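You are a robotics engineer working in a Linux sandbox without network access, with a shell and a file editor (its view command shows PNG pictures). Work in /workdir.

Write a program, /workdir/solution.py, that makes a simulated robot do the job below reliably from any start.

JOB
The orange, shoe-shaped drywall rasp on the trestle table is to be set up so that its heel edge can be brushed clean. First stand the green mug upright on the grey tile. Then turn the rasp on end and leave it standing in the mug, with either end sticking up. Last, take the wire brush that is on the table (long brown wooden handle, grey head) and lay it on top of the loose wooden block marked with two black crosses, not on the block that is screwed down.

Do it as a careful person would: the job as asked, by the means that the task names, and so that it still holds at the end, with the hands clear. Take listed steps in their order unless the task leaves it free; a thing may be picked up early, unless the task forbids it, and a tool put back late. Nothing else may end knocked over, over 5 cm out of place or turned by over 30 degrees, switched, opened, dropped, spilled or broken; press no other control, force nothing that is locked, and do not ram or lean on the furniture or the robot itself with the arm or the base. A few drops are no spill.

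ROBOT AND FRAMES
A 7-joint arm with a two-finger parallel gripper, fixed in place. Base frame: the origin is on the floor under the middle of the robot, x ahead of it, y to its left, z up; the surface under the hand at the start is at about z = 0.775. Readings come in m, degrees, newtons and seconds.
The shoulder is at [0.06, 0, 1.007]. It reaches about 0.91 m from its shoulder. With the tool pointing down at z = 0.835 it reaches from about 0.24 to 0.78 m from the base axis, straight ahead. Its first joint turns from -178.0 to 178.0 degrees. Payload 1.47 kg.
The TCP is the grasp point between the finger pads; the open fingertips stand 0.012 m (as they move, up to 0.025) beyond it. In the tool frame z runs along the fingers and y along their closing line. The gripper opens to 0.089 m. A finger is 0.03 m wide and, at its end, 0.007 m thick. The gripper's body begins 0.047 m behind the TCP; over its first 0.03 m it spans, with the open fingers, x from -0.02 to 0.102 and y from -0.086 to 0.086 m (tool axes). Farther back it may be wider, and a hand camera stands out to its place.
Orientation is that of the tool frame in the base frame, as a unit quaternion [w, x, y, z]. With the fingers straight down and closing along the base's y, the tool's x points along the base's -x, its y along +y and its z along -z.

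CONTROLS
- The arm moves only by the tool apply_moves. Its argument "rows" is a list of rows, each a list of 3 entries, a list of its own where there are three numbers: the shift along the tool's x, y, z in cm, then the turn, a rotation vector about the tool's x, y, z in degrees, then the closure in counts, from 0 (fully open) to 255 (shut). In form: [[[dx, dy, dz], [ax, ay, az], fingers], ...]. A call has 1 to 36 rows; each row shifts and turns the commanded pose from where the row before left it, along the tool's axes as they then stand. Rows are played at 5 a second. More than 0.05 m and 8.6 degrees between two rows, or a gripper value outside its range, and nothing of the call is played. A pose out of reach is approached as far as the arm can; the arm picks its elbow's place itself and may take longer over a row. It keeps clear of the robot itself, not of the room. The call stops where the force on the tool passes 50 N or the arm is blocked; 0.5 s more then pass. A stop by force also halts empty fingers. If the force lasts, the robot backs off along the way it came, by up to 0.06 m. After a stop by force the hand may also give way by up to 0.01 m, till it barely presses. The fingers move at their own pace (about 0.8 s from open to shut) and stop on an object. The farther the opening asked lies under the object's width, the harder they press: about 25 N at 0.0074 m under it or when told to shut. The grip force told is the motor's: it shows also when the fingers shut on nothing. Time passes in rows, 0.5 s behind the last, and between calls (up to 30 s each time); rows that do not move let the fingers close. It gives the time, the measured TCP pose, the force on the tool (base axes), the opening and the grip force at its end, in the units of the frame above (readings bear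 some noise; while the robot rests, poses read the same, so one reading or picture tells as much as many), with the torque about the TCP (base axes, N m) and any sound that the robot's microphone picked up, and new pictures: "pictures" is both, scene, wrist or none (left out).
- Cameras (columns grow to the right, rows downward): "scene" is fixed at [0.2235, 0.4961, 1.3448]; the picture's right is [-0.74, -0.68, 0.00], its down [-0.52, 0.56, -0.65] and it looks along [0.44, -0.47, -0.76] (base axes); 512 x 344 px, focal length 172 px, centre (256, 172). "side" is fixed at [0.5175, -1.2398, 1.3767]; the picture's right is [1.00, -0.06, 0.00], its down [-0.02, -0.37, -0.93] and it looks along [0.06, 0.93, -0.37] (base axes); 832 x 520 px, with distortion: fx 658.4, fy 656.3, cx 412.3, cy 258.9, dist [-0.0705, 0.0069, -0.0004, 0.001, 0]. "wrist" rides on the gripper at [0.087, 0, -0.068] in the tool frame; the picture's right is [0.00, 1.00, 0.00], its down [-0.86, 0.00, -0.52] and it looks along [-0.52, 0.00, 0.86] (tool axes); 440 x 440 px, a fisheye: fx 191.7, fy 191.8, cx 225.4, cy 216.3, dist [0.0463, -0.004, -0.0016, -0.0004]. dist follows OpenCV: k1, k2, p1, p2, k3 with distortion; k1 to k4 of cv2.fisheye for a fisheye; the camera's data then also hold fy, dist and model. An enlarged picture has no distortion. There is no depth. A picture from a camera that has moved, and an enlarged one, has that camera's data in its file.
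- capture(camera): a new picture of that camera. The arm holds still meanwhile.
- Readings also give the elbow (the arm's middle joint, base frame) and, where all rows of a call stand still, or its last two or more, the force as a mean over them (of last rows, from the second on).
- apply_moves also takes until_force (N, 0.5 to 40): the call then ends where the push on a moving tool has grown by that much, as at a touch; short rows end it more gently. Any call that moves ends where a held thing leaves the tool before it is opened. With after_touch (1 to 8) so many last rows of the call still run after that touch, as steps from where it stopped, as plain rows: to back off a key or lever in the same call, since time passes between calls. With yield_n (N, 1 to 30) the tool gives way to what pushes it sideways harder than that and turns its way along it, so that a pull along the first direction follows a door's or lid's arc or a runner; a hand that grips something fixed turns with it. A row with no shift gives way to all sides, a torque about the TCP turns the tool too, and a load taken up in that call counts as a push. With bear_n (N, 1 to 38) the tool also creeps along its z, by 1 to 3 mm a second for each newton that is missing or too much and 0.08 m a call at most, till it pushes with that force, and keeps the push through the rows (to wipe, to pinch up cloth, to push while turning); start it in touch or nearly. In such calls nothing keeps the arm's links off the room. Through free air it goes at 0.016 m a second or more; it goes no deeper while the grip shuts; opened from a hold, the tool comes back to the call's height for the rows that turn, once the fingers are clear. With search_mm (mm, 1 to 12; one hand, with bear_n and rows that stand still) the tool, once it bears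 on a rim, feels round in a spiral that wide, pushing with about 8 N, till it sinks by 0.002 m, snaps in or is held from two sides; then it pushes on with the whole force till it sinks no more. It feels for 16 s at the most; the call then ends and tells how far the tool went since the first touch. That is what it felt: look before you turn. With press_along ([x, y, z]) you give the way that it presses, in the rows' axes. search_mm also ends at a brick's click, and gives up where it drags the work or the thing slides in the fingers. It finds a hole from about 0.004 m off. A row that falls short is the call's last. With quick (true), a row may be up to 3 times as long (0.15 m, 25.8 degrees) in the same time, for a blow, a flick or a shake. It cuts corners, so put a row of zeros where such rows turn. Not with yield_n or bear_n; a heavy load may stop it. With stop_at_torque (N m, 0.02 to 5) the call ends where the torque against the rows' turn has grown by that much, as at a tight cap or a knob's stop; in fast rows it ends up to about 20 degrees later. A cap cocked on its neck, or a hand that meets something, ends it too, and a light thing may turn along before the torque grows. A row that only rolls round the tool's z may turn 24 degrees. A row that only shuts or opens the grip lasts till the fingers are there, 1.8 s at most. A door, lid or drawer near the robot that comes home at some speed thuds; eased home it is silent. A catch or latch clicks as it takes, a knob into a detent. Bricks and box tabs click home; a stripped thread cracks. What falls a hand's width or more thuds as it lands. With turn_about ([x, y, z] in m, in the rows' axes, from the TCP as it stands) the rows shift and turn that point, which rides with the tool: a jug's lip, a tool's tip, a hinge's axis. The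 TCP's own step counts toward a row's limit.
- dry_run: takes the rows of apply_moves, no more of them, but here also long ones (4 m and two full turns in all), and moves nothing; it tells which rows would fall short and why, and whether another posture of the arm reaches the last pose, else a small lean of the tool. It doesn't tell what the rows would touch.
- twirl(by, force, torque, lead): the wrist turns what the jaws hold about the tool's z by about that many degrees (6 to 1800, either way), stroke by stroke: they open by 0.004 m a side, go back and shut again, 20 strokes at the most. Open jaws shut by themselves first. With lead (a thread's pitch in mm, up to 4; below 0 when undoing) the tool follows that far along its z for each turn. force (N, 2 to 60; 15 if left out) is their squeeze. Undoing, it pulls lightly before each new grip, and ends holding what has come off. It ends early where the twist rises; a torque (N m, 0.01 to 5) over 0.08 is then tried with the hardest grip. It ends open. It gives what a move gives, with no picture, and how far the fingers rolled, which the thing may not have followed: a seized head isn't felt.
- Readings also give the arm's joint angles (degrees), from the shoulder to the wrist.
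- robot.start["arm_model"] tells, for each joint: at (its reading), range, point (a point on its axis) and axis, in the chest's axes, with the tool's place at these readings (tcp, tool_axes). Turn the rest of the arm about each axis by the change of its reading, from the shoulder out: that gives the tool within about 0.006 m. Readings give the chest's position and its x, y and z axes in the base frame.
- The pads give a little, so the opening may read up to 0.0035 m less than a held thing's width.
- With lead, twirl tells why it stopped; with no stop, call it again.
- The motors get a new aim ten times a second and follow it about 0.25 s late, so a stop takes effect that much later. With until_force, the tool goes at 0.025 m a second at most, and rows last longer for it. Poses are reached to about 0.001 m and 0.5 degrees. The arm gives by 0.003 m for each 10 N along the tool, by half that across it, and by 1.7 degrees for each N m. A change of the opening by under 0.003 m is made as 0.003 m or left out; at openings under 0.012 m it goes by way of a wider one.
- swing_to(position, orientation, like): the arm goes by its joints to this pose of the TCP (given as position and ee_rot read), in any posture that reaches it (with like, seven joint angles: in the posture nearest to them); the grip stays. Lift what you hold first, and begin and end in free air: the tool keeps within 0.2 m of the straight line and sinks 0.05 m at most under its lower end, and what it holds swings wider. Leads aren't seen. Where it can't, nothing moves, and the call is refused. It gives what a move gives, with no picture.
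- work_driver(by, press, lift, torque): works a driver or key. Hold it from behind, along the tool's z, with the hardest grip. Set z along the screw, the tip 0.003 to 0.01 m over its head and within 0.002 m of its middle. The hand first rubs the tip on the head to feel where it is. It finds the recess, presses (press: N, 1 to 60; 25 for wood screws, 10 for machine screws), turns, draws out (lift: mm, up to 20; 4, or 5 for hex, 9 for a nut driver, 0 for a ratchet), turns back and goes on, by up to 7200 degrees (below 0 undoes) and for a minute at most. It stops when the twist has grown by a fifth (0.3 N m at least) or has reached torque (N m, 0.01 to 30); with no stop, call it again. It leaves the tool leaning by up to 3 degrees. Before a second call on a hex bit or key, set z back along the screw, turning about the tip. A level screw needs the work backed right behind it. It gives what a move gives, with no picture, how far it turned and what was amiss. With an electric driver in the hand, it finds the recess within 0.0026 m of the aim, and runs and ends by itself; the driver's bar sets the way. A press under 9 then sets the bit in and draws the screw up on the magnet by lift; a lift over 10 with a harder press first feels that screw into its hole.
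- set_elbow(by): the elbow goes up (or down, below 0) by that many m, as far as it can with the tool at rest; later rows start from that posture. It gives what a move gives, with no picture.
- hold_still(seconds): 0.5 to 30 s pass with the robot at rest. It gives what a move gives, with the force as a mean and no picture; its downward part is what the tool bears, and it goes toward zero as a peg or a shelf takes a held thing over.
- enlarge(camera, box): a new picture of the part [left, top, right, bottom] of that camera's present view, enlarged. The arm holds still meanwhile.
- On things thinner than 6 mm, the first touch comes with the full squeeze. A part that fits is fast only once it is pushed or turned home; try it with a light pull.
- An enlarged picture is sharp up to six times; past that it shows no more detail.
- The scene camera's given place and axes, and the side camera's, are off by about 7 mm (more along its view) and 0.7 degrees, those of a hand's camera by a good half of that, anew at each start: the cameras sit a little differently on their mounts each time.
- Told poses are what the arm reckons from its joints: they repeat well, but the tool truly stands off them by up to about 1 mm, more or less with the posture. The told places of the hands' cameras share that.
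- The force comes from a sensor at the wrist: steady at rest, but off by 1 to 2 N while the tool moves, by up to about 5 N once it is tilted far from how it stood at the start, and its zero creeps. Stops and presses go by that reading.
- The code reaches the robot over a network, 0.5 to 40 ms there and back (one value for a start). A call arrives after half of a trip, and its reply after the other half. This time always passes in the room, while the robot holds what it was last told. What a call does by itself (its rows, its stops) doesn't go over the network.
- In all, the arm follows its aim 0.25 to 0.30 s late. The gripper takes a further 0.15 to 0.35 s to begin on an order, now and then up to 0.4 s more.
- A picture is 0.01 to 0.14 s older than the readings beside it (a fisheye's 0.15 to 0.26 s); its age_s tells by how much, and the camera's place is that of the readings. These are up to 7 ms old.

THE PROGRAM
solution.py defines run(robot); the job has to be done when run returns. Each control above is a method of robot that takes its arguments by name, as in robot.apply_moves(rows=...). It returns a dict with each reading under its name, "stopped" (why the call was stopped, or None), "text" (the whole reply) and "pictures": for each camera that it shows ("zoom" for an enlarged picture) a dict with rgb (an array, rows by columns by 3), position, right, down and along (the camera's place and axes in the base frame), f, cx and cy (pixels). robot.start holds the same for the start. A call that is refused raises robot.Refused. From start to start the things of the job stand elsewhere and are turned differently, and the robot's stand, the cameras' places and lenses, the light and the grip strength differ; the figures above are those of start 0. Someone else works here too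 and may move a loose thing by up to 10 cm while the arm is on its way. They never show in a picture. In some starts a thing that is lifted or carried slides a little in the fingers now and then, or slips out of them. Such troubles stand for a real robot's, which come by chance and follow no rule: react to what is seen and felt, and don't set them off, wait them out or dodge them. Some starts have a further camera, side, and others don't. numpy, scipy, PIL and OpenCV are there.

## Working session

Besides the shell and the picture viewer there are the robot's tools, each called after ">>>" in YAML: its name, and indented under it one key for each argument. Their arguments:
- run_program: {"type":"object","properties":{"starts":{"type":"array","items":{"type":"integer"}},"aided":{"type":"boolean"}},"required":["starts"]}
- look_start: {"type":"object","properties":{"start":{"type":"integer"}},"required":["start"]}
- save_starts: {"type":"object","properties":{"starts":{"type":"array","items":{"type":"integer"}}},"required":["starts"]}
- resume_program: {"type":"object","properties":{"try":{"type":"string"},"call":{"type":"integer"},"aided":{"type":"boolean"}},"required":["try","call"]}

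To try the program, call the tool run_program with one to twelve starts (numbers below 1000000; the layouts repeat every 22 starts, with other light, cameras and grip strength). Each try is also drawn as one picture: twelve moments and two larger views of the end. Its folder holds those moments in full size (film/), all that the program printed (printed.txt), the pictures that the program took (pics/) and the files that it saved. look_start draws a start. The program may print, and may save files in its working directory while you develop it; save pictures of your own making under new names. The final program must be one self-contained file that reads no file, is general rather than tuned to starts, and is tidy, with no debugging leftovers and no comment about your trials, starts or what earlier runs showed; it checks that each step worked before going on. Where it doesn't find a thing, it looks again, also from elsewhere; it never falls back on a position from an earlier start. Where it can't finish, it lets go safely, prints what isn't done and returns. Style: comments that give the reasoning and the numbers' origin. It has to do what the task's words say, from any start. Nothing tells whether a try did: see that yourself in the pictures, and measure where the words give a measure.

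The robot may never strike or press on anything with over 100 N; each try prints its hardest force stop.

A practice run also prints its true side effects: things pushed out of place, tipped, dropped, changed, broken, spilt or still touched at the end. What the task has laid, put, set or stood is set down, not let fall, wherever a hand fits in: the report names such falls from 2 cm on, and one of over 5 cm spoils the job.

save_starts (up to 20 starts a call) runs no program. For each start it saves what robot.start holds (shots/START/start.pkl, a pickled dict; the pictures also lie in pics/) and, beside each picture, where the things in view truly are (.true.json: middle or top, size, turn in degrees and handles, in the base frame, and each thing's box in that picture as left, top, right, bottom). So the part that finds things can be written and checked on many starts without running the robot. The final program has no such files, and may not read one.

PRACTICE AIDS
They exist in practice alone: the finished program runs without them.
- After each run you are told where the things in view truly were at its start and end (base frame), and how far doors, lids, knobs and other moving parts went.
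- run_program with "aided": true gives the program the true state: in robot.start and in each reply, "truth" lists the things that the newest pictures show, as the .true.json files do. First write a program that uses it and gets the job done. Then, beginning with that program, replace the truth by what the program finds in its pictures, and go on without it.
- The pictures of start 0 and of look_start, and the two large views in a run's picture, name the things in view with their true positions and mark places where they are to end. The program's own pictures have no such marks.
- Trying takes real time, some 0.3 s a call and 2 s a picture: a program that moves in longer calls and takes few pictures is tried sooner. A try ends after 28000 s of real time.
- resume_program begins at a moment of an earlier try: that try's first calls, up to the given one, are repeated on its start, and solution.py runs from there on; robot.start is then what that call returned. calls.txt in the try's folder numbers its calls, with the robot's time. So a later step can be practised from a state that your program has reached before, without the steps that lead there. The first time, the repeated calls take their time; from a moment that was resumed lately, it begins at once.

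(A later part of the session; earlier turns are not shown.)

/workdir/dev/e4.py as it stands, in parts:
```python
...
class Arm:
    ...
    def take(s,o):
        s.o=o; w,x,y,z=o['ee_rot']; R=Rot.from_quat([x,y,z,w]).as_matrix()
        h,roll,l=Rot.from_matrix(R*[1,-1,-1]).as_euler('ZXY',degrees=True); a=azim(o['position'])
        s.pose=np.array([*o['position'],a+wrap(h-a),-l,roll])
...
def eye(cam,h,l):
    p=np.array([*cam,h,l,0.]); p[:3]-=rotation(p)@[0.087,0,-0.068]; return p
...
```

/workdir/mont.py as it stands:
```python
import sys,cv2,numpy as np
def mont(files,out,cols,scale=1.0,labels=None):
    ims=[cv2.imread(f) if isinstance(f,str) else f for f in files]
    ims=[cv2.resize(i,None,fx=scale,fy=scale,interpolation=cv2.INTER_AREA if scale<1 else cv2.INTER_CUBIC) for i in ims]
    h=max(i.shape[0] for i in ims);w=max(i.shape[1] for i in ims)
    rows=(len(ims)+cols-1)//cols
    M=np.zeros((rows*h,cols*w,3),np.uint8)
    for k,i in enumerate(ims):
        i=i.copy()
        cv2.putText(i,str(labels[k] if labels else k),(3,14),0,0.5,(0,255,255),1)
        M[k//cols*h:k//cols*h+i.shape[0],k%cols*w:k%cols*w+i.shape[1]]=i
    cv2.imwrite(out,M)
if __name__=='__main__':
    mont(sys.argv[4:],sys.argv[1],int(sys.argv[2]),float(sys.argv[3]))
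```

```bash
cd /workdir; mkdir -p src; cat > src/10_geometry.py <<'E'
import cv2
import numpy as np
from scipy import ndimage
from scipy.optimize import least_squares
from scipy.spatial.transform import Rotation

# ------------------------------------------------------------------ figures
# Metres, degrees and newtons throughout.

# From the robot's description.
TABLE = 0.775                               # height of the table top
SHOULDER = np.array([0.06, 0.0, 1.007])
CAMERA = np.array([0.087, 0.0, -0.068])     # hand camera, tool frame
OPEN = 0.0887                               # widest opening
PLUMB = 31.0        # the camera is pitched by this: at such a lean it looks straight down

# From the arm's model: the wrist lies this far behind the TCP and beside the
# tool's axis, and gets this far from the shoulder.
WRIST_BACK, WRIST_ASIDE, WRIST_REACH = 0.2466, 0.0763, 0.649

# Sizes of the things, measured in enlarged pictures.
MUG_RADIUS, MUG_HEIGHT, MUG_BORE, MUG_FLOOR = 0.039, 0.095, 0.0345, 0.008
TILE_SIDE, TILE_HEIGHT = 0.150, 0.009
RASP_LENGTH, RASP_WIDTH, RASP_HEIGHT = 0.140, 0.042, 0.046
BRUSH_LENGTH, BRUSH_WIDTH, BRUSH_HEIGHT, HANDLE_HEIGHT = 0.260, 0.022, 0.026, 0.012
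BLOCK_LENGTH, BLOCK_WIDTH, BLOCK_HEIGHT = 0.160, 0.089, 0.038
CROSS_SPACING = 0.080

UP = np.array([0.0, 0.0, 1.0])


# ----------------------------------------------------------------- geometry

def unit(v):
    return v / (np.linalg.norm(v, axis=-1, keepdims=True) + 1e-12)


def wrap(angle, period=360.0):
    return (angle + period / 2) % period - period / 2


def towards(angle):
    """Level unit vector(s) of a compass angle."""
    a = np.radians(angle)
    return np.stack([np.cos(a), np.sin(a), 0 * a], -1)


def bearing(v):
    v = np.asarray(v)
    return np.degrees(np.arctan2(v[..., 1], v[..., 0]))


def radius(v):
    v = np.asarray(v)
    return np.hypot(v[..., 0], v[..., 1])


def lattice(*axes):
    """All combinations of the axes' values, one per row."""
    return np.stack(np.meshgrid(*axes, indexing="ij"), -1).reshape(-1, len(axes)).astype(float)


class Frame:
    """A rigid placement: origin p and axes R (columns)."""

    def __init__(self, p, R=np.eye(3)):
        self.p, self.R = np.array(p, float), np.array(R, float)

    @staticmethod
    def level(x, y, z, yaw):
        return Frame([x, y, z], Rotation.from_euler("z", yaw, degrees=True).as_matrix())

    def __call__(self, points):
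        return np.asarray(points) @ self.R.T + self.p

    def __mul__(self, other):
        return Frame(self(other.p), self.R @ other.R)

    def inverse(self):
        return Frame(-self.p @ self.R, self.R.T)

    def nudged(self, twist):
        """Shifted by twist[:3] and turned about its origin by twist[3:] (radians)."""
        return Frame(self.p + twist[:3], Rotation.from_rotvec(twist[3:]).as_matrix() @ self.R)

    @property
    def yaw(self):
        return float(bearing(self.R[:, 0]))


# A pose of the tool is [x, y, z, heading, lean, roll]. With lean and roll zero
# the fingers point down and the camera is on the side of the heading; lean
# swings the fingers towards the heading, roll swings them to its left.

def tool_axes(pose):
    pose = np.asarray(pose, float)
    angles = pose[..., [3, 5, 4]] * [1, 1, -1]
    return Rotation.from_euler("ZXY", angles, degrees=True).as_matrix() * [1, -1, -1]


def tool_frame(pose):
    return Frame(pose[:3], tool_axes(pose))


def make_pose(place, heading, lean, roll=0.0, point=(0.0, 0.0, 0.0)):
    """The pose that brings a point of the tool frame to a place. The heading is
    taken within half a turn of straight out, which is the range of the last joint."""
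    out = bearing(place)
    pose = np.array([*place, out + wrap(heading - out), lean, roll], float)
    pose[:3] -= tool_axes(pose) @ point
    return pose


def shifted(pose, by):
    return pose + np.r_[by, 0.0, 0.0, 0.0]


def between(way, step, turn):
    """Poses along a list of waypoints, no more than step and turn apart."""
    poses = [way[0]]
    for a, b in zip(way, way[1:]):
        n = int(np.ceil(max(np.linalg.norm((b - a)[:3]) / step, np.abs((b - a)[3:]).sum() / turn, 1)))
        poses += [a + (b - a) * (i + 1) / n for i in range(n)]
    return np.array(poses)


def wrist_places(poses):
    """Where the wrist stands when it is turned towards the shoulder, as it is at long reach."""
    z = tool_axes(poses)[..., 2]
    hub = poses[..., :3] - WRIST_BACK * z
    home = SHOULDER - hub
    return hub + WRIST_ASIDE * unit(home - z * np.sum(home * z, -1, keepdims=True))


def spare_reach(poses):
    return WRIST_REACH - np.linalg.norm(wrist_places(poses) - SHOULDER, axis=-1)
E
cat > src/20_view.py <<'E'


# ----------------------------------------------------------------- pictures

class Grid:
    """A level raster: cell [i, j] lies at origin + (i, j) * cell."""

    def __init__(self, low, high, cell):
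        self.origin, self.cell = np.array(low[:2], float), cell
        self.shape = tuple(np.ceil((np.array(high[:2]) - self.origin) / cell).astype(int) + 1)

    @staticmethod
    def around(place, half, cell):
        return Grid(np.asarray(place[:2]) - half, np.asarray(place[:2]) + half, cell)

    def points(self, z):
        xy = np.moveaxis(np.indices(self.shape), 0, -1) * self.cell + self.origin
        return np.dstack([xy, np.broadcast_to(z, self.shape)]).astype(np.float32)

    def place(self, index, z):
        return np.r_[self.origin + np.asarray(index) * self.cell, z]

    def index(self, points):
        ij = np.rint((np.asarray(points)[..., :2] - self.origin) / self.cell).astype(int)
        return np.clip(ij[..., 0], 0, self.shape[0] - 1), np.clip(ij[..., 1], 0, self.shape[1] - 1)


def fingertip(opening):
    """How far the tips stand beyond the TCP: they ride on 55 mm links, from
    12 mm when open to 25 mm when nearly shut."""
    return np.sqrt(0.055 ** 2 - (opening / 2 - 0.009) ** 2) - 0.030


def hand_parts(opening):
    """The hand as convex parts (corner points, tool frame), measured in side views."""
    tip, y = fingertip(opening), opening / 2

    def slab(*sections):
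        return np.vstack([lattice(xs, ys, [z]) for xs, ys, z in sections])

    parts = []
    for side in (-1, 1):
        mirror = [1, side, 1]
        wide, narrow = (-0.016, 0.016), (-0.008, 0.008)
        parts += [slab((wide, (y, y + 0.007), tip), (wide, (y, y + 0.007), tip - 0.012)) * mirror,
                  slab((wide, (y, y + 0.014), tip - 0.012), (wide, (y, y + 0.018), tip - 0.050)) * mirror,
                  slab((wide, (y, y + 0.018), tip - 0.045), (narrow, (0.02, y + 0.044), tip - 0.076),
                       (narrow, (0.02, 0.053), -0.095)) * mirror]
    body = slab(((-0.021, 0.029), (-0.052, 0.052), -0.043), ((-0.038, 0.036), (-0.052, 0.052), -0.145))
    rear_box = slab(*[((-0.058, -0.034), (-0.018, 0.018), z) for z in (-0.078, -0.122)])
    camera = slab(((0.072, 0.098), (-0.016, 0.016), -0.058), ((0.080, 0.108), (-0.016, 0.016), -0.085),
                  ((0.030, 0.040), (-0.008, 0.008), -0.125))
    return parts + [body, rear_box, camera]


class View:
    """One picture of the hand camera, plain (fisheye) or enlarged (pinhole)."""

    def __init__(self, picture, tool, opening):
        self.rgb = picture["rgb"].astype(np.float32)
        self.focal = np.array([picture["f"], picture.get("fy", picture["f"])], np.float32)
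        self.middle = np.array([picture["cx"], picture["cy"]], np.float32) - 0.5
        self.dist = picture["dist"] if picture.get("model") == "fisheye" else None
        self.told = Frame(picture["position"], np.array([picture[k] for k in ("right", "down", "along")]).T)
        self.camera, self.tool = self.told, tool
        self.clear = self._clear_pixels(opening)

    def _clear_pixels(self, opening):
        """1 where the picture shows the room: not the hand, not the fisheye's dark rim."""
        hidden = np.zeros(self.rgb.shape[:2], np.uint8)
        for part in hand_parts(opening)[:-2]:
            edges = np.vstack([np.linspace(a, part, 6).reshape(-1, 3) for a in part])
            seen = edges[self.camera.inverse()(self.tool(edges))[:, 2] > 0.015]
            hull = cv2.convexHull(self.project(self.tool(seen)).astype(np.int32))
            cv2.fillConvexPoly(hidden, hull, 1)
        # The camera sits up to about 6 mm off its told place, 0.1 m from the fingers.
        margin = int(0.06 * self.focal[0])
        hidden = cv2.dilate(hidden, cv2.getStructuringElement(cv2.MORPH_ELLIPSE, (2 * margin + 1,) * 2))
        if self.dist is not None:
            rows, columns = np.indices(hidden.shape)
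            hidden[np.hypot(columns - self.middle[0], rows - self.middle[1]) > 208] = 1
        return (1 - hidden).astype(np.float32)

    def project(self, points):
        local = (np.asarray(points, np.float32) - self.camera.p.astype(np.float32)) @ self.camera.R.astype(np.float32)
        xy, z = local[..., :2], local[..., 2:]
        if self.dist is None:
            return xy / np.maximum(z, 1e-3) * self.focal + self.middle
        off = np.hypot(xy[..., :1], xy[..., 1:]) + 1e-9
        angle = np.arctan2(off, z)
        square = angle * angle
        k1, k2, k3, k4 = (float(k) for k in self.dist)
        bent = angle * (1 + square * (k1 + square * (k2 + square * (k3 + square * k4))))
        return xy * (bent / off) * self.focal + self.middle

    @staticmethod
    def pick(image, pixels):
        """Values of an image at an array (rows by columns by 2) of pixel places."""
        return cv2.remap(image, np.ascontiguousarray(pixels, np.float32), None, cv2.INTER_LINEAR)

    def sample(self, points, image=None):
        """Colours at an array (rows by columns by 3) of points, and where they are in clear view."""
        pixels = self.project(points)
        return self.pick(self.rgb if image is None else image, pixels), self.pick(self.clear, pixels) > 0.99


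def camera_correction(views):
    """How the hand camera truly sits against its told place, as a Frame.

    Corners are followed between pictures laid flat on the table. The two sight
    lines to a corner must meet, and as the pictures are taken with different
    headings and leans, they only do so for the right correction."""
    matches = []
    for first, second in zip(views + views, views[1:] + [None] + views[2:]):
        if second is None or np.linalg.norm(first.told.p - second.told.p) > 0.3:
            continue
        grid = Grid.around((first.told.p + second.told.p) / 2, 0.4, 0.002)
        points = grid.points(TABLE + 0.02)
        (a, seen_a), (b, seen_b) = first.sample(points), second.sample(points)
        seen = cv2.erode((seen_a & seen_b).astype(np.uint8), np.ones((15, 15)))
        a, b = (local_contrast(image.mean(2)) for image in (a, b))
        start = cv2.goodFeaturesToTrack(a, 400, 0.03, 6, mask=seen, blockSize=5)
        if start is None:
            continue
        end, found, _ = cv2.calcOpticalFlowPyrLK(a, b, start, None, winSize=(13, 13), maxLevel=3)
        back, _, _ = cv2.calcOpticalFlowPyrLK(b, a, end, None, winSize=(13, 13), maxLevel=3)
        good = (found[:, 0] > 0) & (np.linalg.norm(back - start, axis=2)[:, 0] < 0.3)
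        good &= np.linalg.norm(end - start, axis=2)[:, 0] * grid.cell < 0.025
        lines = []
        for view, pixels in ((first, start), (second, end)):
            places = np.c_[grid.origin + pixels[good, 0, ::-1] * grid.cell, np.full(good.sum(), TABLE + 0.02)]
            lines.append(unit(view.told.inverse()(places)))
        matches.append((first, second, *lines))

    def misses(twist):
        correction = Frame([0, 0, 0]).nudged(twist)
        gaps = []
        for first, second, a, b in matches:
            one, two = first.told * correction, second.told * correction
            gaps.append(unit(np.cross(a @ one.R.T, b @ two.R.T)) @ (two.p - one.p))
        # In units of 0.5 mm; the last six hold it to the told 4 mm and 0.4 degrees.
        return np.concatenate(gaps + [np.zeros(0)]) / 0.0005

    spread = np.repeat([0.004, 0.007], 3)
    fit = least_squares(lambda t: np.r_[misses(t), t / spread], np.zeros(6), loss="cauchy", x_scale=spread)
    return Frame([0, 0, 0]).nudged(fit.x)


def local_contrast(grey):
    """Brightness against its surroundings, as bytes: the same whatever the exposure."""
    ratio = np.log((grey + 8) / (cv2.GaussianBlur(grey, (0, 0), 12) + 8))
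    return np.clip(128 + 130 * ratio, 0, 255).astype(np.uint8)
E
cat > lib.py <<'E'
import glob,pickle,time,sys,os
for f in sorted(glob.glob('/workdir/src/*.py')): exec(compile(open(f).read(),f,'exec'))
from mont import mont
def load(d):
    L=pickle.load(open(d+'/log.pkl','rb'))
    for e in L:
        e['view']=View(e['pic'],tool_frame(e['pose']),e['width'])
        e['T']={t['name']:t for t in (e.get('truth') or [])}
    return L
def bgr(a): return np.clip(a,0,255).astype(np.uint8)[...,::-1].copy()
E
cat > t3.py <<'E'
from lib import *
np.set_printoptions(precision=2,suppress=True)
for s in range(4):
    L=load(f'runs/006_start{s}')
    def show(C): print(s,C.p*1000,Rotation.from_matrix(C.R).as_rotvec(degrees=True),round(time.time()-t,1))
    t=time.time(); show(camera_correction([e['view'] for e in L if e['tag']=='inner']))
    t=time.time(); show(camera_correction([e['view'] for e in L if e['tag'] in('inner','outer')]))
    t=time.time(); C=camera_correction([e['view'] for e in L]); show(C)
out=[bgr(e['view'].rgb*(0.5+0.5*e['view'].clear[...,None])) for e in L[:20]]
mont(out,'v/a.png',5,0.75)
E
python3 t3.py
```

```text
0 [ 6.41 -4.19  1.62] [ 0.03 -0.95 -0.17] 0.3
0 [ 4.03 -2.32  2.65] [-0.07 -0.67 -0.07] 0.5
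0 [ 3.87 -2.04  2.76] [-0.01 -0.65 -0.06] 1.6
1 [ 2.08 -3.88 -1.18] [-0.42  0.16  0.04] 0.4
1 [ 2.16 -4.23 -1.37] [-0.41  0.15  0.06] 0.5
1 [ 1.44 -4.52 -1.35] [-0.31  0.23  0.04] 1.5
2 [-1.34  4.32 -0.07] [ 0.11 -0.16  0.21] 0.3
2 [-1.59  3.93 -0.14] [ 0.11 -0.13  0.26] 0.6
2 [-1.39  3.86 -0.23] [ 0.13 -0.16  0.23] 1.2
3 [2.33 2.03 4.29] [-0.06 -0.19  0.59] 0.3
3 [2.75 6.28 6.21] [-0.03 -0.23  0.68] 0.6
3 [3.38 5.59 5.68] [ 0.01 -0.3   0.66] 1.4
```

View /workdir/v/a.png

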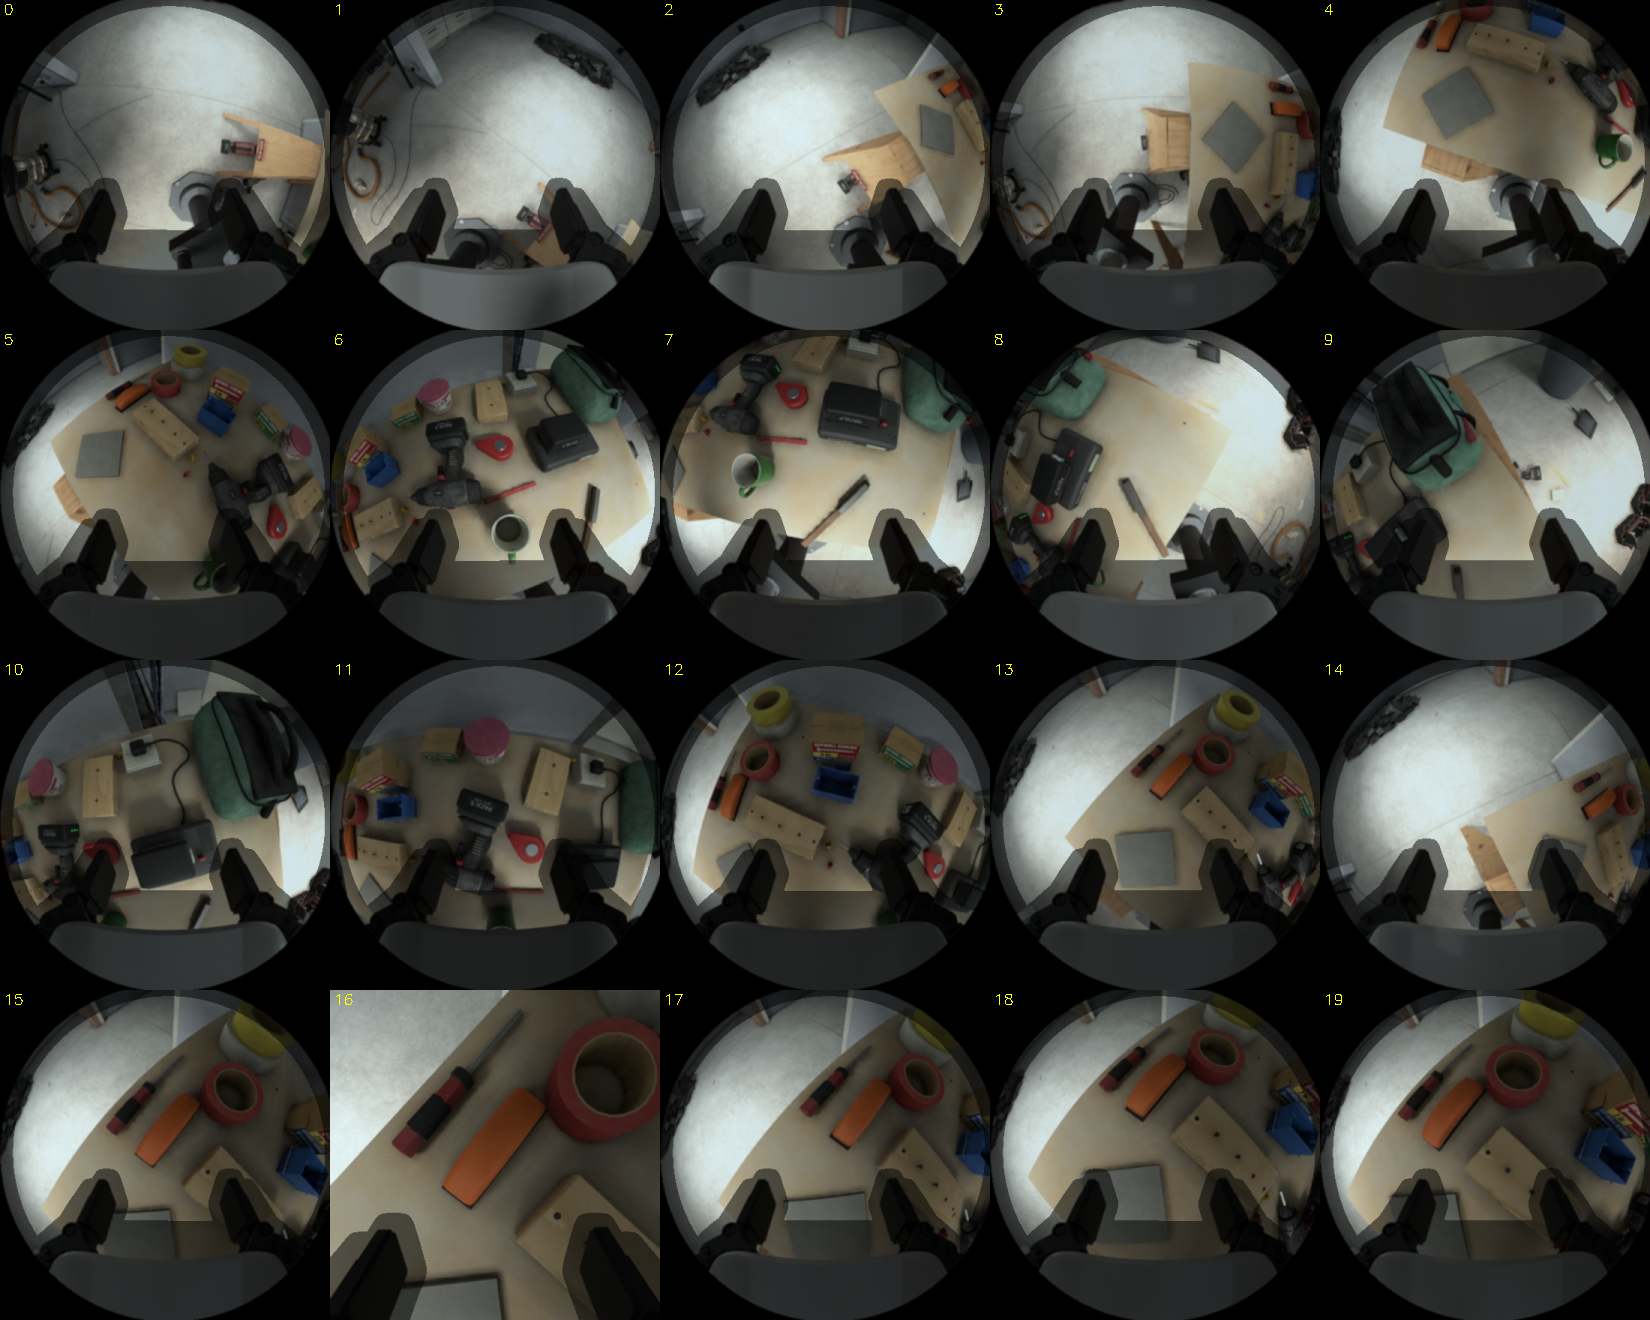

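```bash
cd /workdir; cat > t4.py <<'E'
from lib import *
out=[]
for s in range(4):
    L=load(f'runs/006_start{s}')
    Cs=[Frame([0,0,0]),camera_correction([e['view'] for e in L if e['tag'] in('inner','outer')]),camera_correction([e['view'] for e in L])]
    for C in Cs:
        ims=[]
        for e in L[:15]:
            v=e['view']; v.camera=v.told*C
            Y,Z=np.meshgrid(np.arange(-0.07,0.07,0.00025),np.arange(0.03,-0.04,-0.00025))
            ims.append(v.sample(v.tool(np.dstack([0*Y+0.015,Y,Z])))[0])
        im=bgr(np.mean(ims,0)*1.5)
        for y in(-0.04435,0.04435): cv2.line(im,(int((y+0.07)/0.00025),0),(int((y+0.07)/0.00025),999),(0,255,255))
        cv2.line(im,(0,72),(999,72),(0,255,255))
        out.append(im)
mont(out,'v/a.png',3)
E
python3 t4.py
```

```text
(no output)
```

View /workdir/v/a.png

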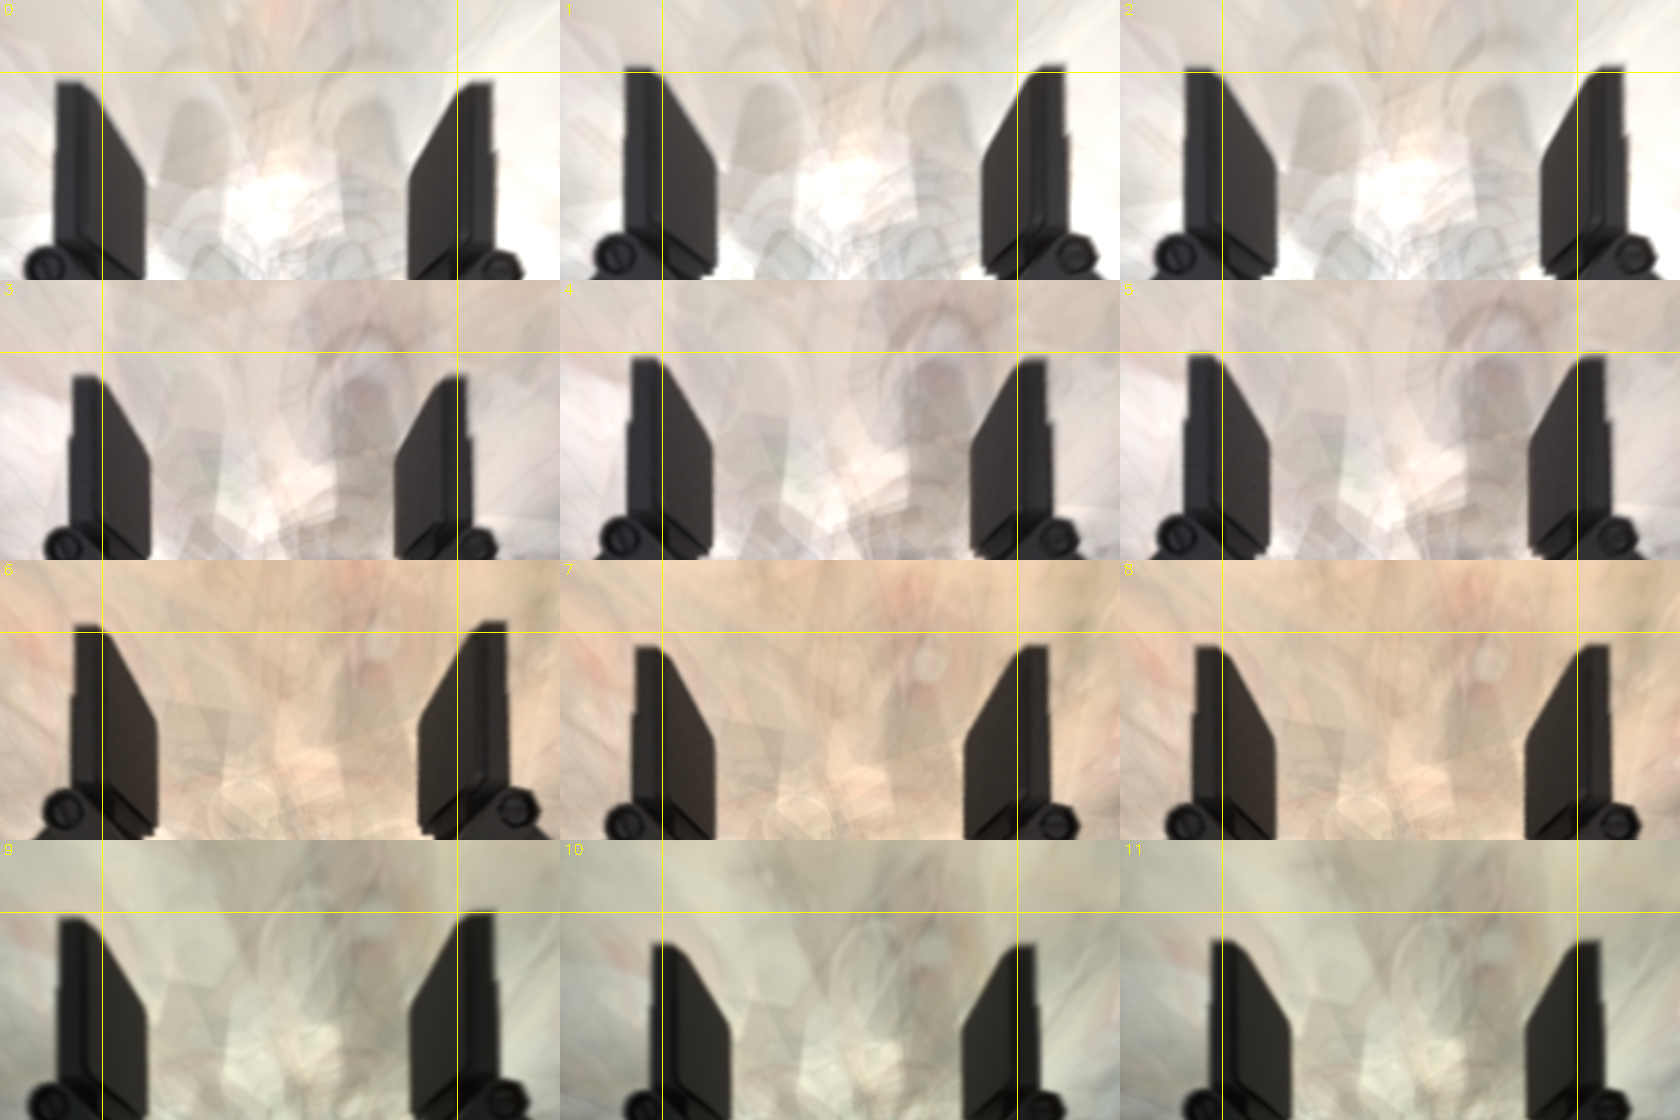

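```bash
cd /workdir; cat > t5.py <<'E'
from lib import *
import json
np.set_printoptions(precision=2,suppress=True,linewidth=220)
A={}
for s in range(40):
    d=pickle.load(open(f'shots/{s}/start.pkl','rb'))
    w,x,y,z=d['ee_rot']
    v=View(d['pictures']['wrist'],Frame(d['position'],Rotation.from_quat([x,y,z,w]).as_matrix()),OPEN)
    T={}
    for f in glob.glob(f'shots/{s}/pics/*.true.json'):
        for t in json.load(open(f))['things']: T[t['name']]=t
    def col(n,pts):
        t=T[n];F=Frame.level(*t['centre'][:2],TABLE,t['yaw'])
        c,ok=v.sample(F(pts)[None]); 
        return np.median(c[ok],0) if ok.sum()>3 else np.full(3,np.nan)
    r={}
    r['table']=col('wire brush',lattice(np.linspace(-.1,.1,9),[-0.06,0.06],[0]))
    r['tile']=col('floor tile',lattice(np.linspace(-.04,.04,5),np.linspace(-.04,.04,5),[0.009]))
    r['rasp']=col('drywall rasp',lattice(np.linspace(-.04,.04,9),[0],[0.025]))
    r['handle']=col('wire brush',lattice(np.linspace(-.11,0,9),[0],[0.008]))
    r['head']=col('wire brush',lattice(np.linspace(.04,.1,9),[0],[0.02]))
    r['block']=col('marked block',lattice(np.linspace(-.05,.05,5),[-.02,.02],[0.038]))
    c=np.array(T['mug']['centre'])-0.019*towards(T['mug']['yaw']); b=bearing(v.told.p-c); c[2]=0
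    P=c+0.039*towards(b+np.linspace(-30,30,7))+0.805*UP; cc,ok=v.sample(P[None]); r['mug']=np.median(cc[ok],0) if ok.sum()>3 and radius(v.told.p-c)>0.12 else np.full(3,np.nan)
    r['body']=np.median(v.rgb[385:420,150:290].reshape(-1,3),0)
    for k,c in r.items(): A.setdefault(k,[]).append([np.log((c[0]+4)/(c[1]+4)),np.log((c[2]+4)/(c[1]+4)),c[1]])
for k,a in A.items():
    a=np.array(a); t=np.array(A['table']); b=np.array(A['body'])
    print(k,np.isfinite(a[:,0]).sum(),'raw',np.nanpercentile(a,[0,10,50,90,100],0).T.tolist().__repr__()[:0],np.nanpercentile(a[:,0],[0,10,50,90,100]),np.nanpercentile(a[:,1],[0,10,50,90,100]),np.nanpercentile(a[:,2],[0,50,100]))
    print('     vs table',np.nanpercentile((a-t)[:,0],[0,10,50,90,100]),np.nanpercentile((a-t)[:,1],[0,10,50,90,100]),np.nanpercentile((a/t)[:,2],[0,50,100]))
    print('     vs body ',np.nanpercentile((a-b)[:,0],[0,10,50,90,100]),np.nanpercentile((a-b)[:,1],[0,10,50,90,100]))
E
python3 t5.py 2>&1 | grep -v Warn; python3 mont.py v/a.png 8 0.5 shots/{0..39}/pics/000_wrist.png
```

```text
table 35 raw  [0.01 0.05 0.09 0.14 0.15] [-0.23 -0.21 -0.15 -0.1  -0.08] [111.49 191.88 252.31]
     vs table [0. 0. 0. 0. 0.] [0. 0. 0. 0. 0.] [1. 1. 1.]
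     vs body  [-0.03  0.04  0.07  0.09  0.1 ] [-0.15 -0.14 -0.12 -0.09 -0.07]
tile 33 raw  [-0.03 -0.01  0.03  0.05  0.08] [-0.16 -0.11 -0.06 -0.02 -0.  ] [ 44.3  106.45 163.31]
     vs table [-0.09 -0.09 -0.07 -0.04  0.01] [0.06 0.07 0.08 0.11 0.12] [0.26 0.55 0.76]
     vs body  [-0.03 -0.02 -0.    0.01  0.02] [-0.07 -0.06 -0.04 -0.01  0.  ]
rasp 22 raw  [0.59 0.63 0.7  0.73 0.73] [-0.82 -0.75 -0.65 -0.57 -0.5 ] [ 28.43  60.9  116.56]
     vs table [0.52 0.56 0.59 0.66 0.68] [-0.71 -0.59 -0.51 -0.43 -0.36] [0.17 0.39 0.61]
     vs body  [0.59 0.62 0.66 0.7  0.75] [-0.8  -0.72 -0.64 -0.56 -0.49]
handle 31 raw  [0.13 0.18 0.23 0.27 0.31] [-0.3  -0.24 -0.2  -0.14 -0.09] [ 50.45 106.81 153.56]
     vs table [0.08 0.11 0.15 0.19 0.22] [-0.12 -0.07 -0.05 -0.01  0.  ] [0.36 0.54 0.75]
     vs body  [0.14 0.18 0.21 0.25 0.27] [-0.2  -0.19 -0.17 -0.13 -0.09]
head 34 raw  [-0.05 -0.03  0.02  0.06  0.09] [-0.15 -0.12 -0.04  0.02  0.04] [ 52.4  144.73 232.51]
     vs table [-0.11 -0.1  -0.08 -0.03 -0.  ] [0.   0.07 0.11 0.14 0.15] [0.35 0.78 1.12]
     vs body  [-0.05 -0.03 -0.01  0.02  0.07] [-0.12 -0.05 -0.01  0.03  0.04]
block 23 raw  [0.13 0.13 0.16 0.2  0.21] [-0.36 -0.33 -0.3  -0.26 -0.23] [ 51.43 115.17 214.17]
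     vs table [0.04 0.06 0.07 0.11 0.14] [-0.21 -0.18 -0.13 -0.11 -0.11] [0.24 0.65 0.92]
     vs body  [0.09 0.12 0.14 0.16 0.17] [-0.3  -0.3  -0.26 -0.24 -0.21]
mug 33 raw  [-0.8  -0.73 -0.5  -0.27 -0.19] [-0.95 -0.75 -0.57 -0.47 -0.4 ] [ 28.22  86.57 136.03]
     vs table [-0.86 -0.81 -0.59 -0.4  -0.35] [-0.73 -0.64 -0.44 -0.32 -0.27] [0.18 0.42 0.68]
     vs body  [-0.85 -0.76 -0.52 -0.31 -0.23] [-0.86 -0.75 -0.56 -0.42 -0.34]
body 40 raw  [-0.05 -0.02  0.03  0.07  0.1 ] [-0.13 -0.09 -0.02  0.01  0.03] [ 99.  154.5 244. ]
     vs table [-0.1  -0.09 -0.07 -0.04  0.03] [0.07 0.09 0.12 0.14 0.15] [0.51 0.87 1.27]
     vs body  [0. 0. 0. 0. 0.] [0. 0. 0. 0. 0.]
```

View /workdir/v/a.png

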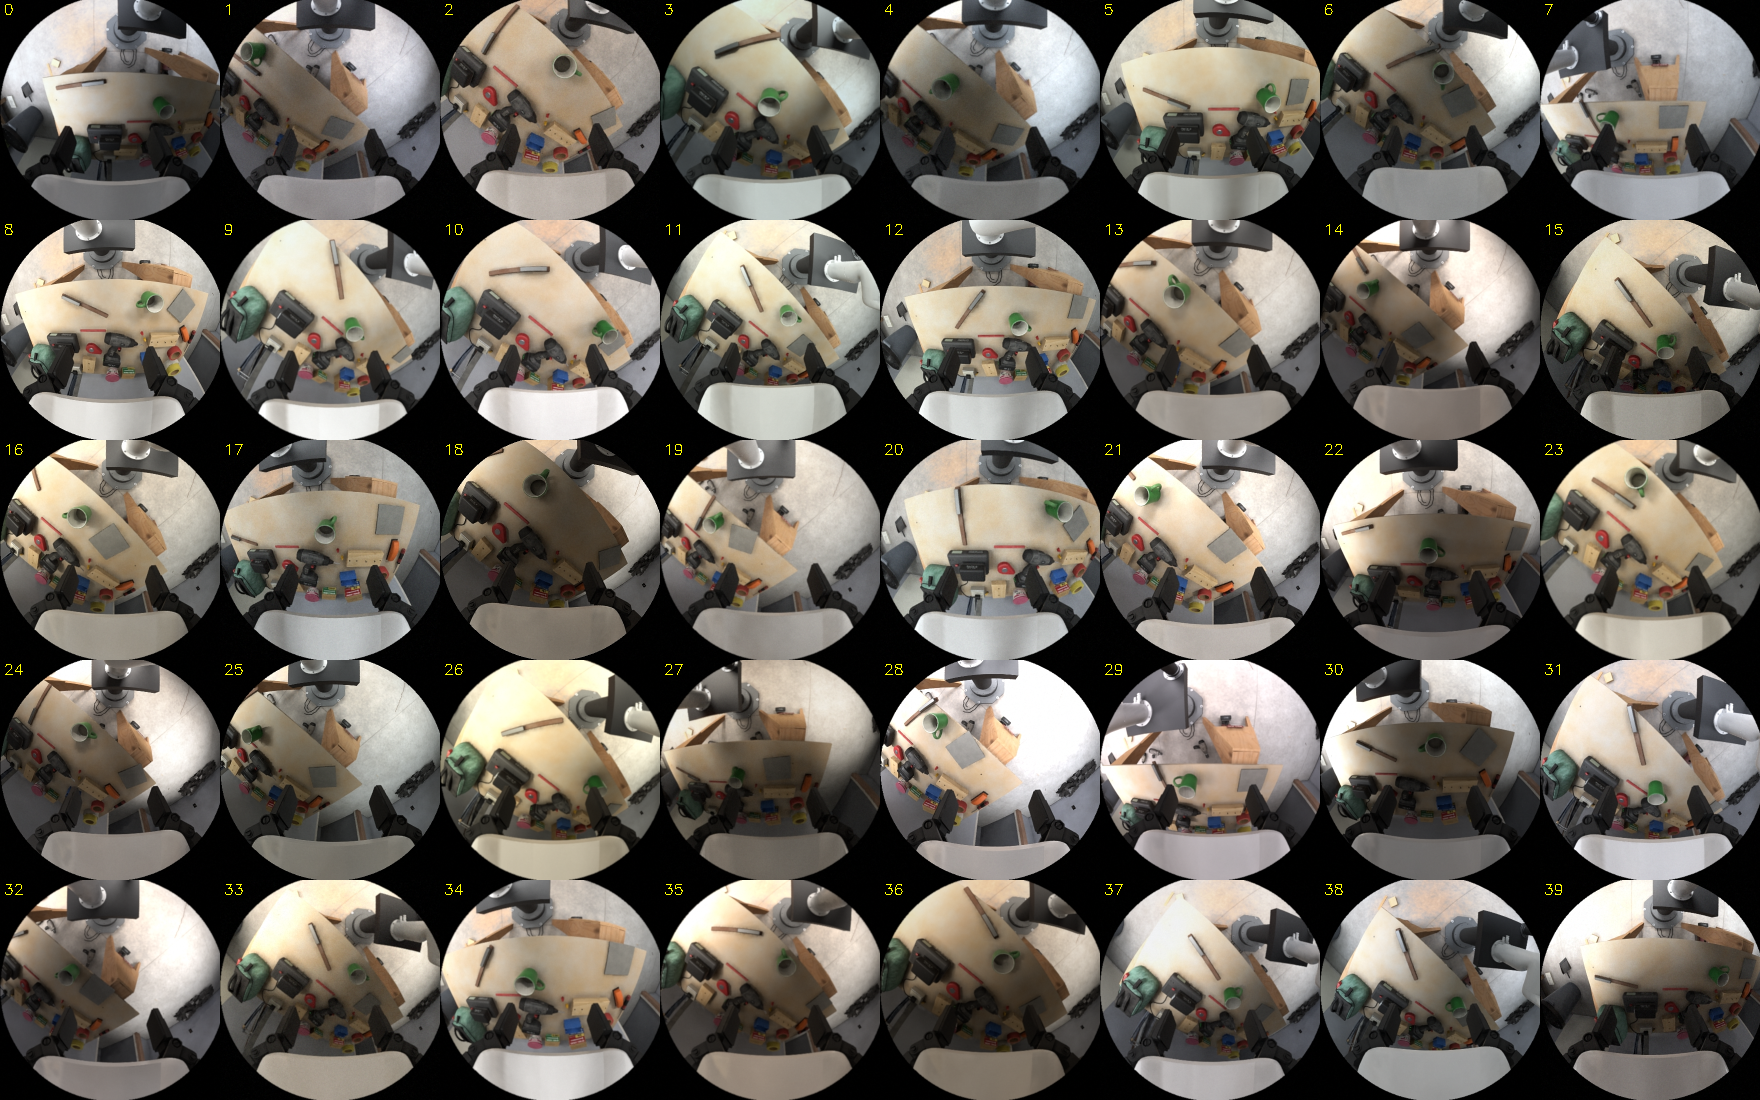

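```bash
cd /workdir; python3 - <<'E'
import re
s=open('src/20_view.py').read()
s=s.replace("body = slab(((-0.021, 0.029), (-0.052, 0.052), -0.043), ((-0.038, 0.036), (-0.052, 0.052), -0.145))",
"body = slab(((-0.020, 0.020), (-0.052, 0.052), -0.047), ((-0.038, 0.036), (-0.052, 0.052), -0.145))")
s=s.replace('''    def __init__(self, picture, tool, opening):
        self.rgb = picture["rgb"].astype(np.float32)
''','''    def __init__(self, picture, tool, opening, white):
        self.rgb = picture["rgb"] / white.astype(np.float32)
''')
s=s.replace('''class View:''','''def white_of(picture):
    """The colour cast, from the gripper's white body at the foot of the hand camera's picture."""
    rows, columns = picture["rgb"].shape[:2]
    body = picture["rgb"][int(0.87 * rows):int(0.95 * rows), int(0.35 * columns):int(0.65 * columns)]
    white = np.median(body.reshape(-1, 3), axis=0)
    return white / white[1]


def tints(rgb):
    """Log brightness, and the log ratios of red and of blue to green. The two
    ratios hardly change between light and shade. They measure about:
    table 0.1, -0.15; tile and brush head 0, -0.03; brush handle 0.21, -0.17;
    blocks 0.14, -0.26; rasp 0.66, -0.64; mug -0.5, -0.55."""
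    logs = np.log(rgb + 4)
    return np.stack([logs.mean(-1), logs[..., 0] - logs[..., 1], logs[..., 2] - logs[..., 1]], -1)


class View:''')
s=s.replace("        self.camera, self.tool = self.told, tool\n","        self.camera, self.tool = self.told, tool\n        self.tints = tints(cv2.GaussianBlur(self.rgb, (0, 0), 0.6))\n")
s=s.replace('''    def sample(self, points, image=None):
        """Colours at an array (rows by columns by 3) of points, and where they are in clear view."""
        pixels = self.project(points)
        return self.pick(self.rgb if image is None else image, pixels), self.pick(self.clear, pixels) > 0.99''','''    def sample(self, points):
        """Tints at an array (rows by columns by 3) of points, and where they are in clear view."""
        pixels = self.project(points)
        return self.pick(self.tints, pixels), self.pick(self.clear, pixels) > 0.99''')
s=s.replace("local_contrast(image.mean(2))","local_contrast(image[..., 0])")
s=s.replace('''def local_contrast(grey):
    """Brightness against its surroundings, as bytes: the same whatever the exposure."""
    ratio = np.log((grey + 8) / (cv2.GaussianBlur(grey, (0, 0), 12) + 8))
    return np.clip(128 + 130 * ratio, 0, 255).astype(np.uint8)''','''def local_contrast(shade):
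    """Log brightness against its surroundings, as bytes: the same whatever the exposure."""
    return np.clip(128 + 130 * (shade - cv2.GaussianBlur(shade, (0, 0), 12)), 0, 255).astype(np.uint8)''')
open('src/20_view.py','w').write(s)
s=open('lib.py').read()
s=s.replace("    for e in L:\n","    import cv2; W=white_of({'rgb':cv2.imread(d+'/pics/000_wrist.png')[...,::-1]})\n    for e in L:\n").replace("e['width'])","e['width'],W)")
open('lib.py','w').write(s)
E
cat > src/30_stereo.py <<'E'


# --------------------------------------------------------------- height map

def stereo_heights(views, grid, levels):
    """Height above the table of each cell, from how well the views agree at each level.

    Each cell is judged by its four nearest views. The nearest is compared with
    the others, and the worst of these counts little, as a taller neighbour may
    hide the cell from it. Returns the heights and where two or more views reach."""
    ground = grid.points(TABLE)
    distance = np.array([np.where(view.sample(ground)[1], radius(ground - view.camera.p), np.inf) for view in views])
    distance[distance > 0.45] = np.inf
    order = np.argsort(distance, axis=0)[:4]
    usable = np.isfinite(np.take_along_axis(distance, order, 0))
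    windows = []
    for k in range(len(views)):
        needed = ((order == k) & usable).any(0)
        windows.append(ndimage.find_objects(needed.astype(int))[0] if needed.any() else None)

    unsure = 0.35       # the cost where too few views see the point: between a match and a mismatch
    costs = np.empty(grid.shape + (len(levels),), np.float32)
    for n, level in enumerate(levels):
        stack = np.full((len(order),) + grid.shape + (5,), np.nan, np.float32)
        for k, (view, window) in enumerate(zip(views, windows)):
            if window is None:
                continue
            tint, seen = view.sample(ground[window] + np.float32(level) * UP.astype(np.float32))
            slopes = [cv2.Sobel(tint[..., 0], -1, *axis, scale=0.125) for axis in ((1, 0), (0, 1))]
            # Brightness counts little: the arm's shadow moves between the pictures.
            look = np.dstack([tint * np.float32([1.0, 4.0, 4.0]), 8 * slopes[0], 8 * slopes[1]])
            for rank in range(len(order)):
                mine = (order[rank][window] == k) & usable[rank][window] & seen
                stack[rank][window][mine] = look[mine]
        gaps = np.nan_to_num(np.minimum(np.abs(stack[1:] - stack[0]).sum(-1), 1.5), nan=unsure)
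        gaps = np.sort([cv2.blur(gap, (3, 3)) for gap in gaps], axis=0)
        shares = np.float32([0.45, 0.4, 0.15][:len(gaps)])
        costs[..., n] = np.tensordot(shares / shares.sum(), gaps, 1)

    # Plain surfaces match at any height: a slight cost on height settles them on the table.
    costs += np.float32(0.03 * (levels > 0) + 0.15 * levels)
    return levels[smoothed(costs).argmin(-1)], usable[1]


def smoothed(costs, step=0.15, jump=1.0):
    """Semi-global matching: adds along four directions the cost of changing level."""
    total = np.zeros_like(costs)
    for swap in (False, True):
        for sense in (1, -1):
            lines = (costs.swapaxes(0, 1) if swap else costs)[::sense]
            sums = (total.swapaxes(0, 1) if swap else total)[::sense]
            run = np.zeros_like(lines[0])
            for line, into in zip(lines, sums):
                run -= run.min(-1, keepdims=True)
                best = np.minimum(run, jump)
                best[:, 1:] = np.minimum(best[:, 1:], run[:, :-1] + step)
                best[:, :-1] = np.minimum(best[:, :-1], run[:, 1:] + step)
                run = line + best
                into += run
    return total


def mosaic(views, grid, z):
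    """Tints of the cells at a height, each mostly from the view nearest above it."""
    points = grid.points(z)
    total, weights = np.zeros(grid.shape + (3,), np.float32), np.zeros(grid.shape, np.float32)
    for view in views:
        tint, seen = view.sample(points)
        steepness = unit(view.camera.p - points)[..., 2]
        weight = (seen * (steepness > 0.5) * steepness ** 16).astype(np.float32)
        total += tint * weight[..., None]
        weights += weight
    return total / (weights[..., None] + 1e-12), weights > 0
E
cat >> lib.py <<'E'
def untint(t):
    g=t[...,0]-(t[...,1]+t[...,2])/3
    return np.exp(np.stack([g+t[...,1],g,g+t[...,2]],-1))-4
def hcol(H,top=0.12): return cv2.applyColorMap(np.clip(H/top*255,0,255).astype(np.uint8),cv2.COLORMAP_TURBO)
E
cat > t6.py <<'E'
from lib import *
out=[]
for s in range(4):
    L=load(f'runs/006_start{s}')
    V=[e['view'] for e in L if e['tag'] in('inner','outer')]
    C=camera_correction(V)
    for e in L: e['view'].camera=e['view'].told*C
    g=Grid([-0.15,-1.05],[1.15,0.85],0.004)
    t=time.time(); H,ok=stereo_heights(V,g,np.r_[np.arange(0,0.12,0.006),np.arange(0.12,0.25,0.01)]); print(time.time()-t)
    M,seen=mosaic(V,g,TABLE+H)
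    out+=[bgr(untint(M)*1.3),hcol(H,0.2)*ok[...,None]]
mont(out,'v/a.png',2,1.5)
E
python3 t6.py
```

```text
3.648212432861328
3.192241907119751
3.041468381881714
2.980447292327881
```

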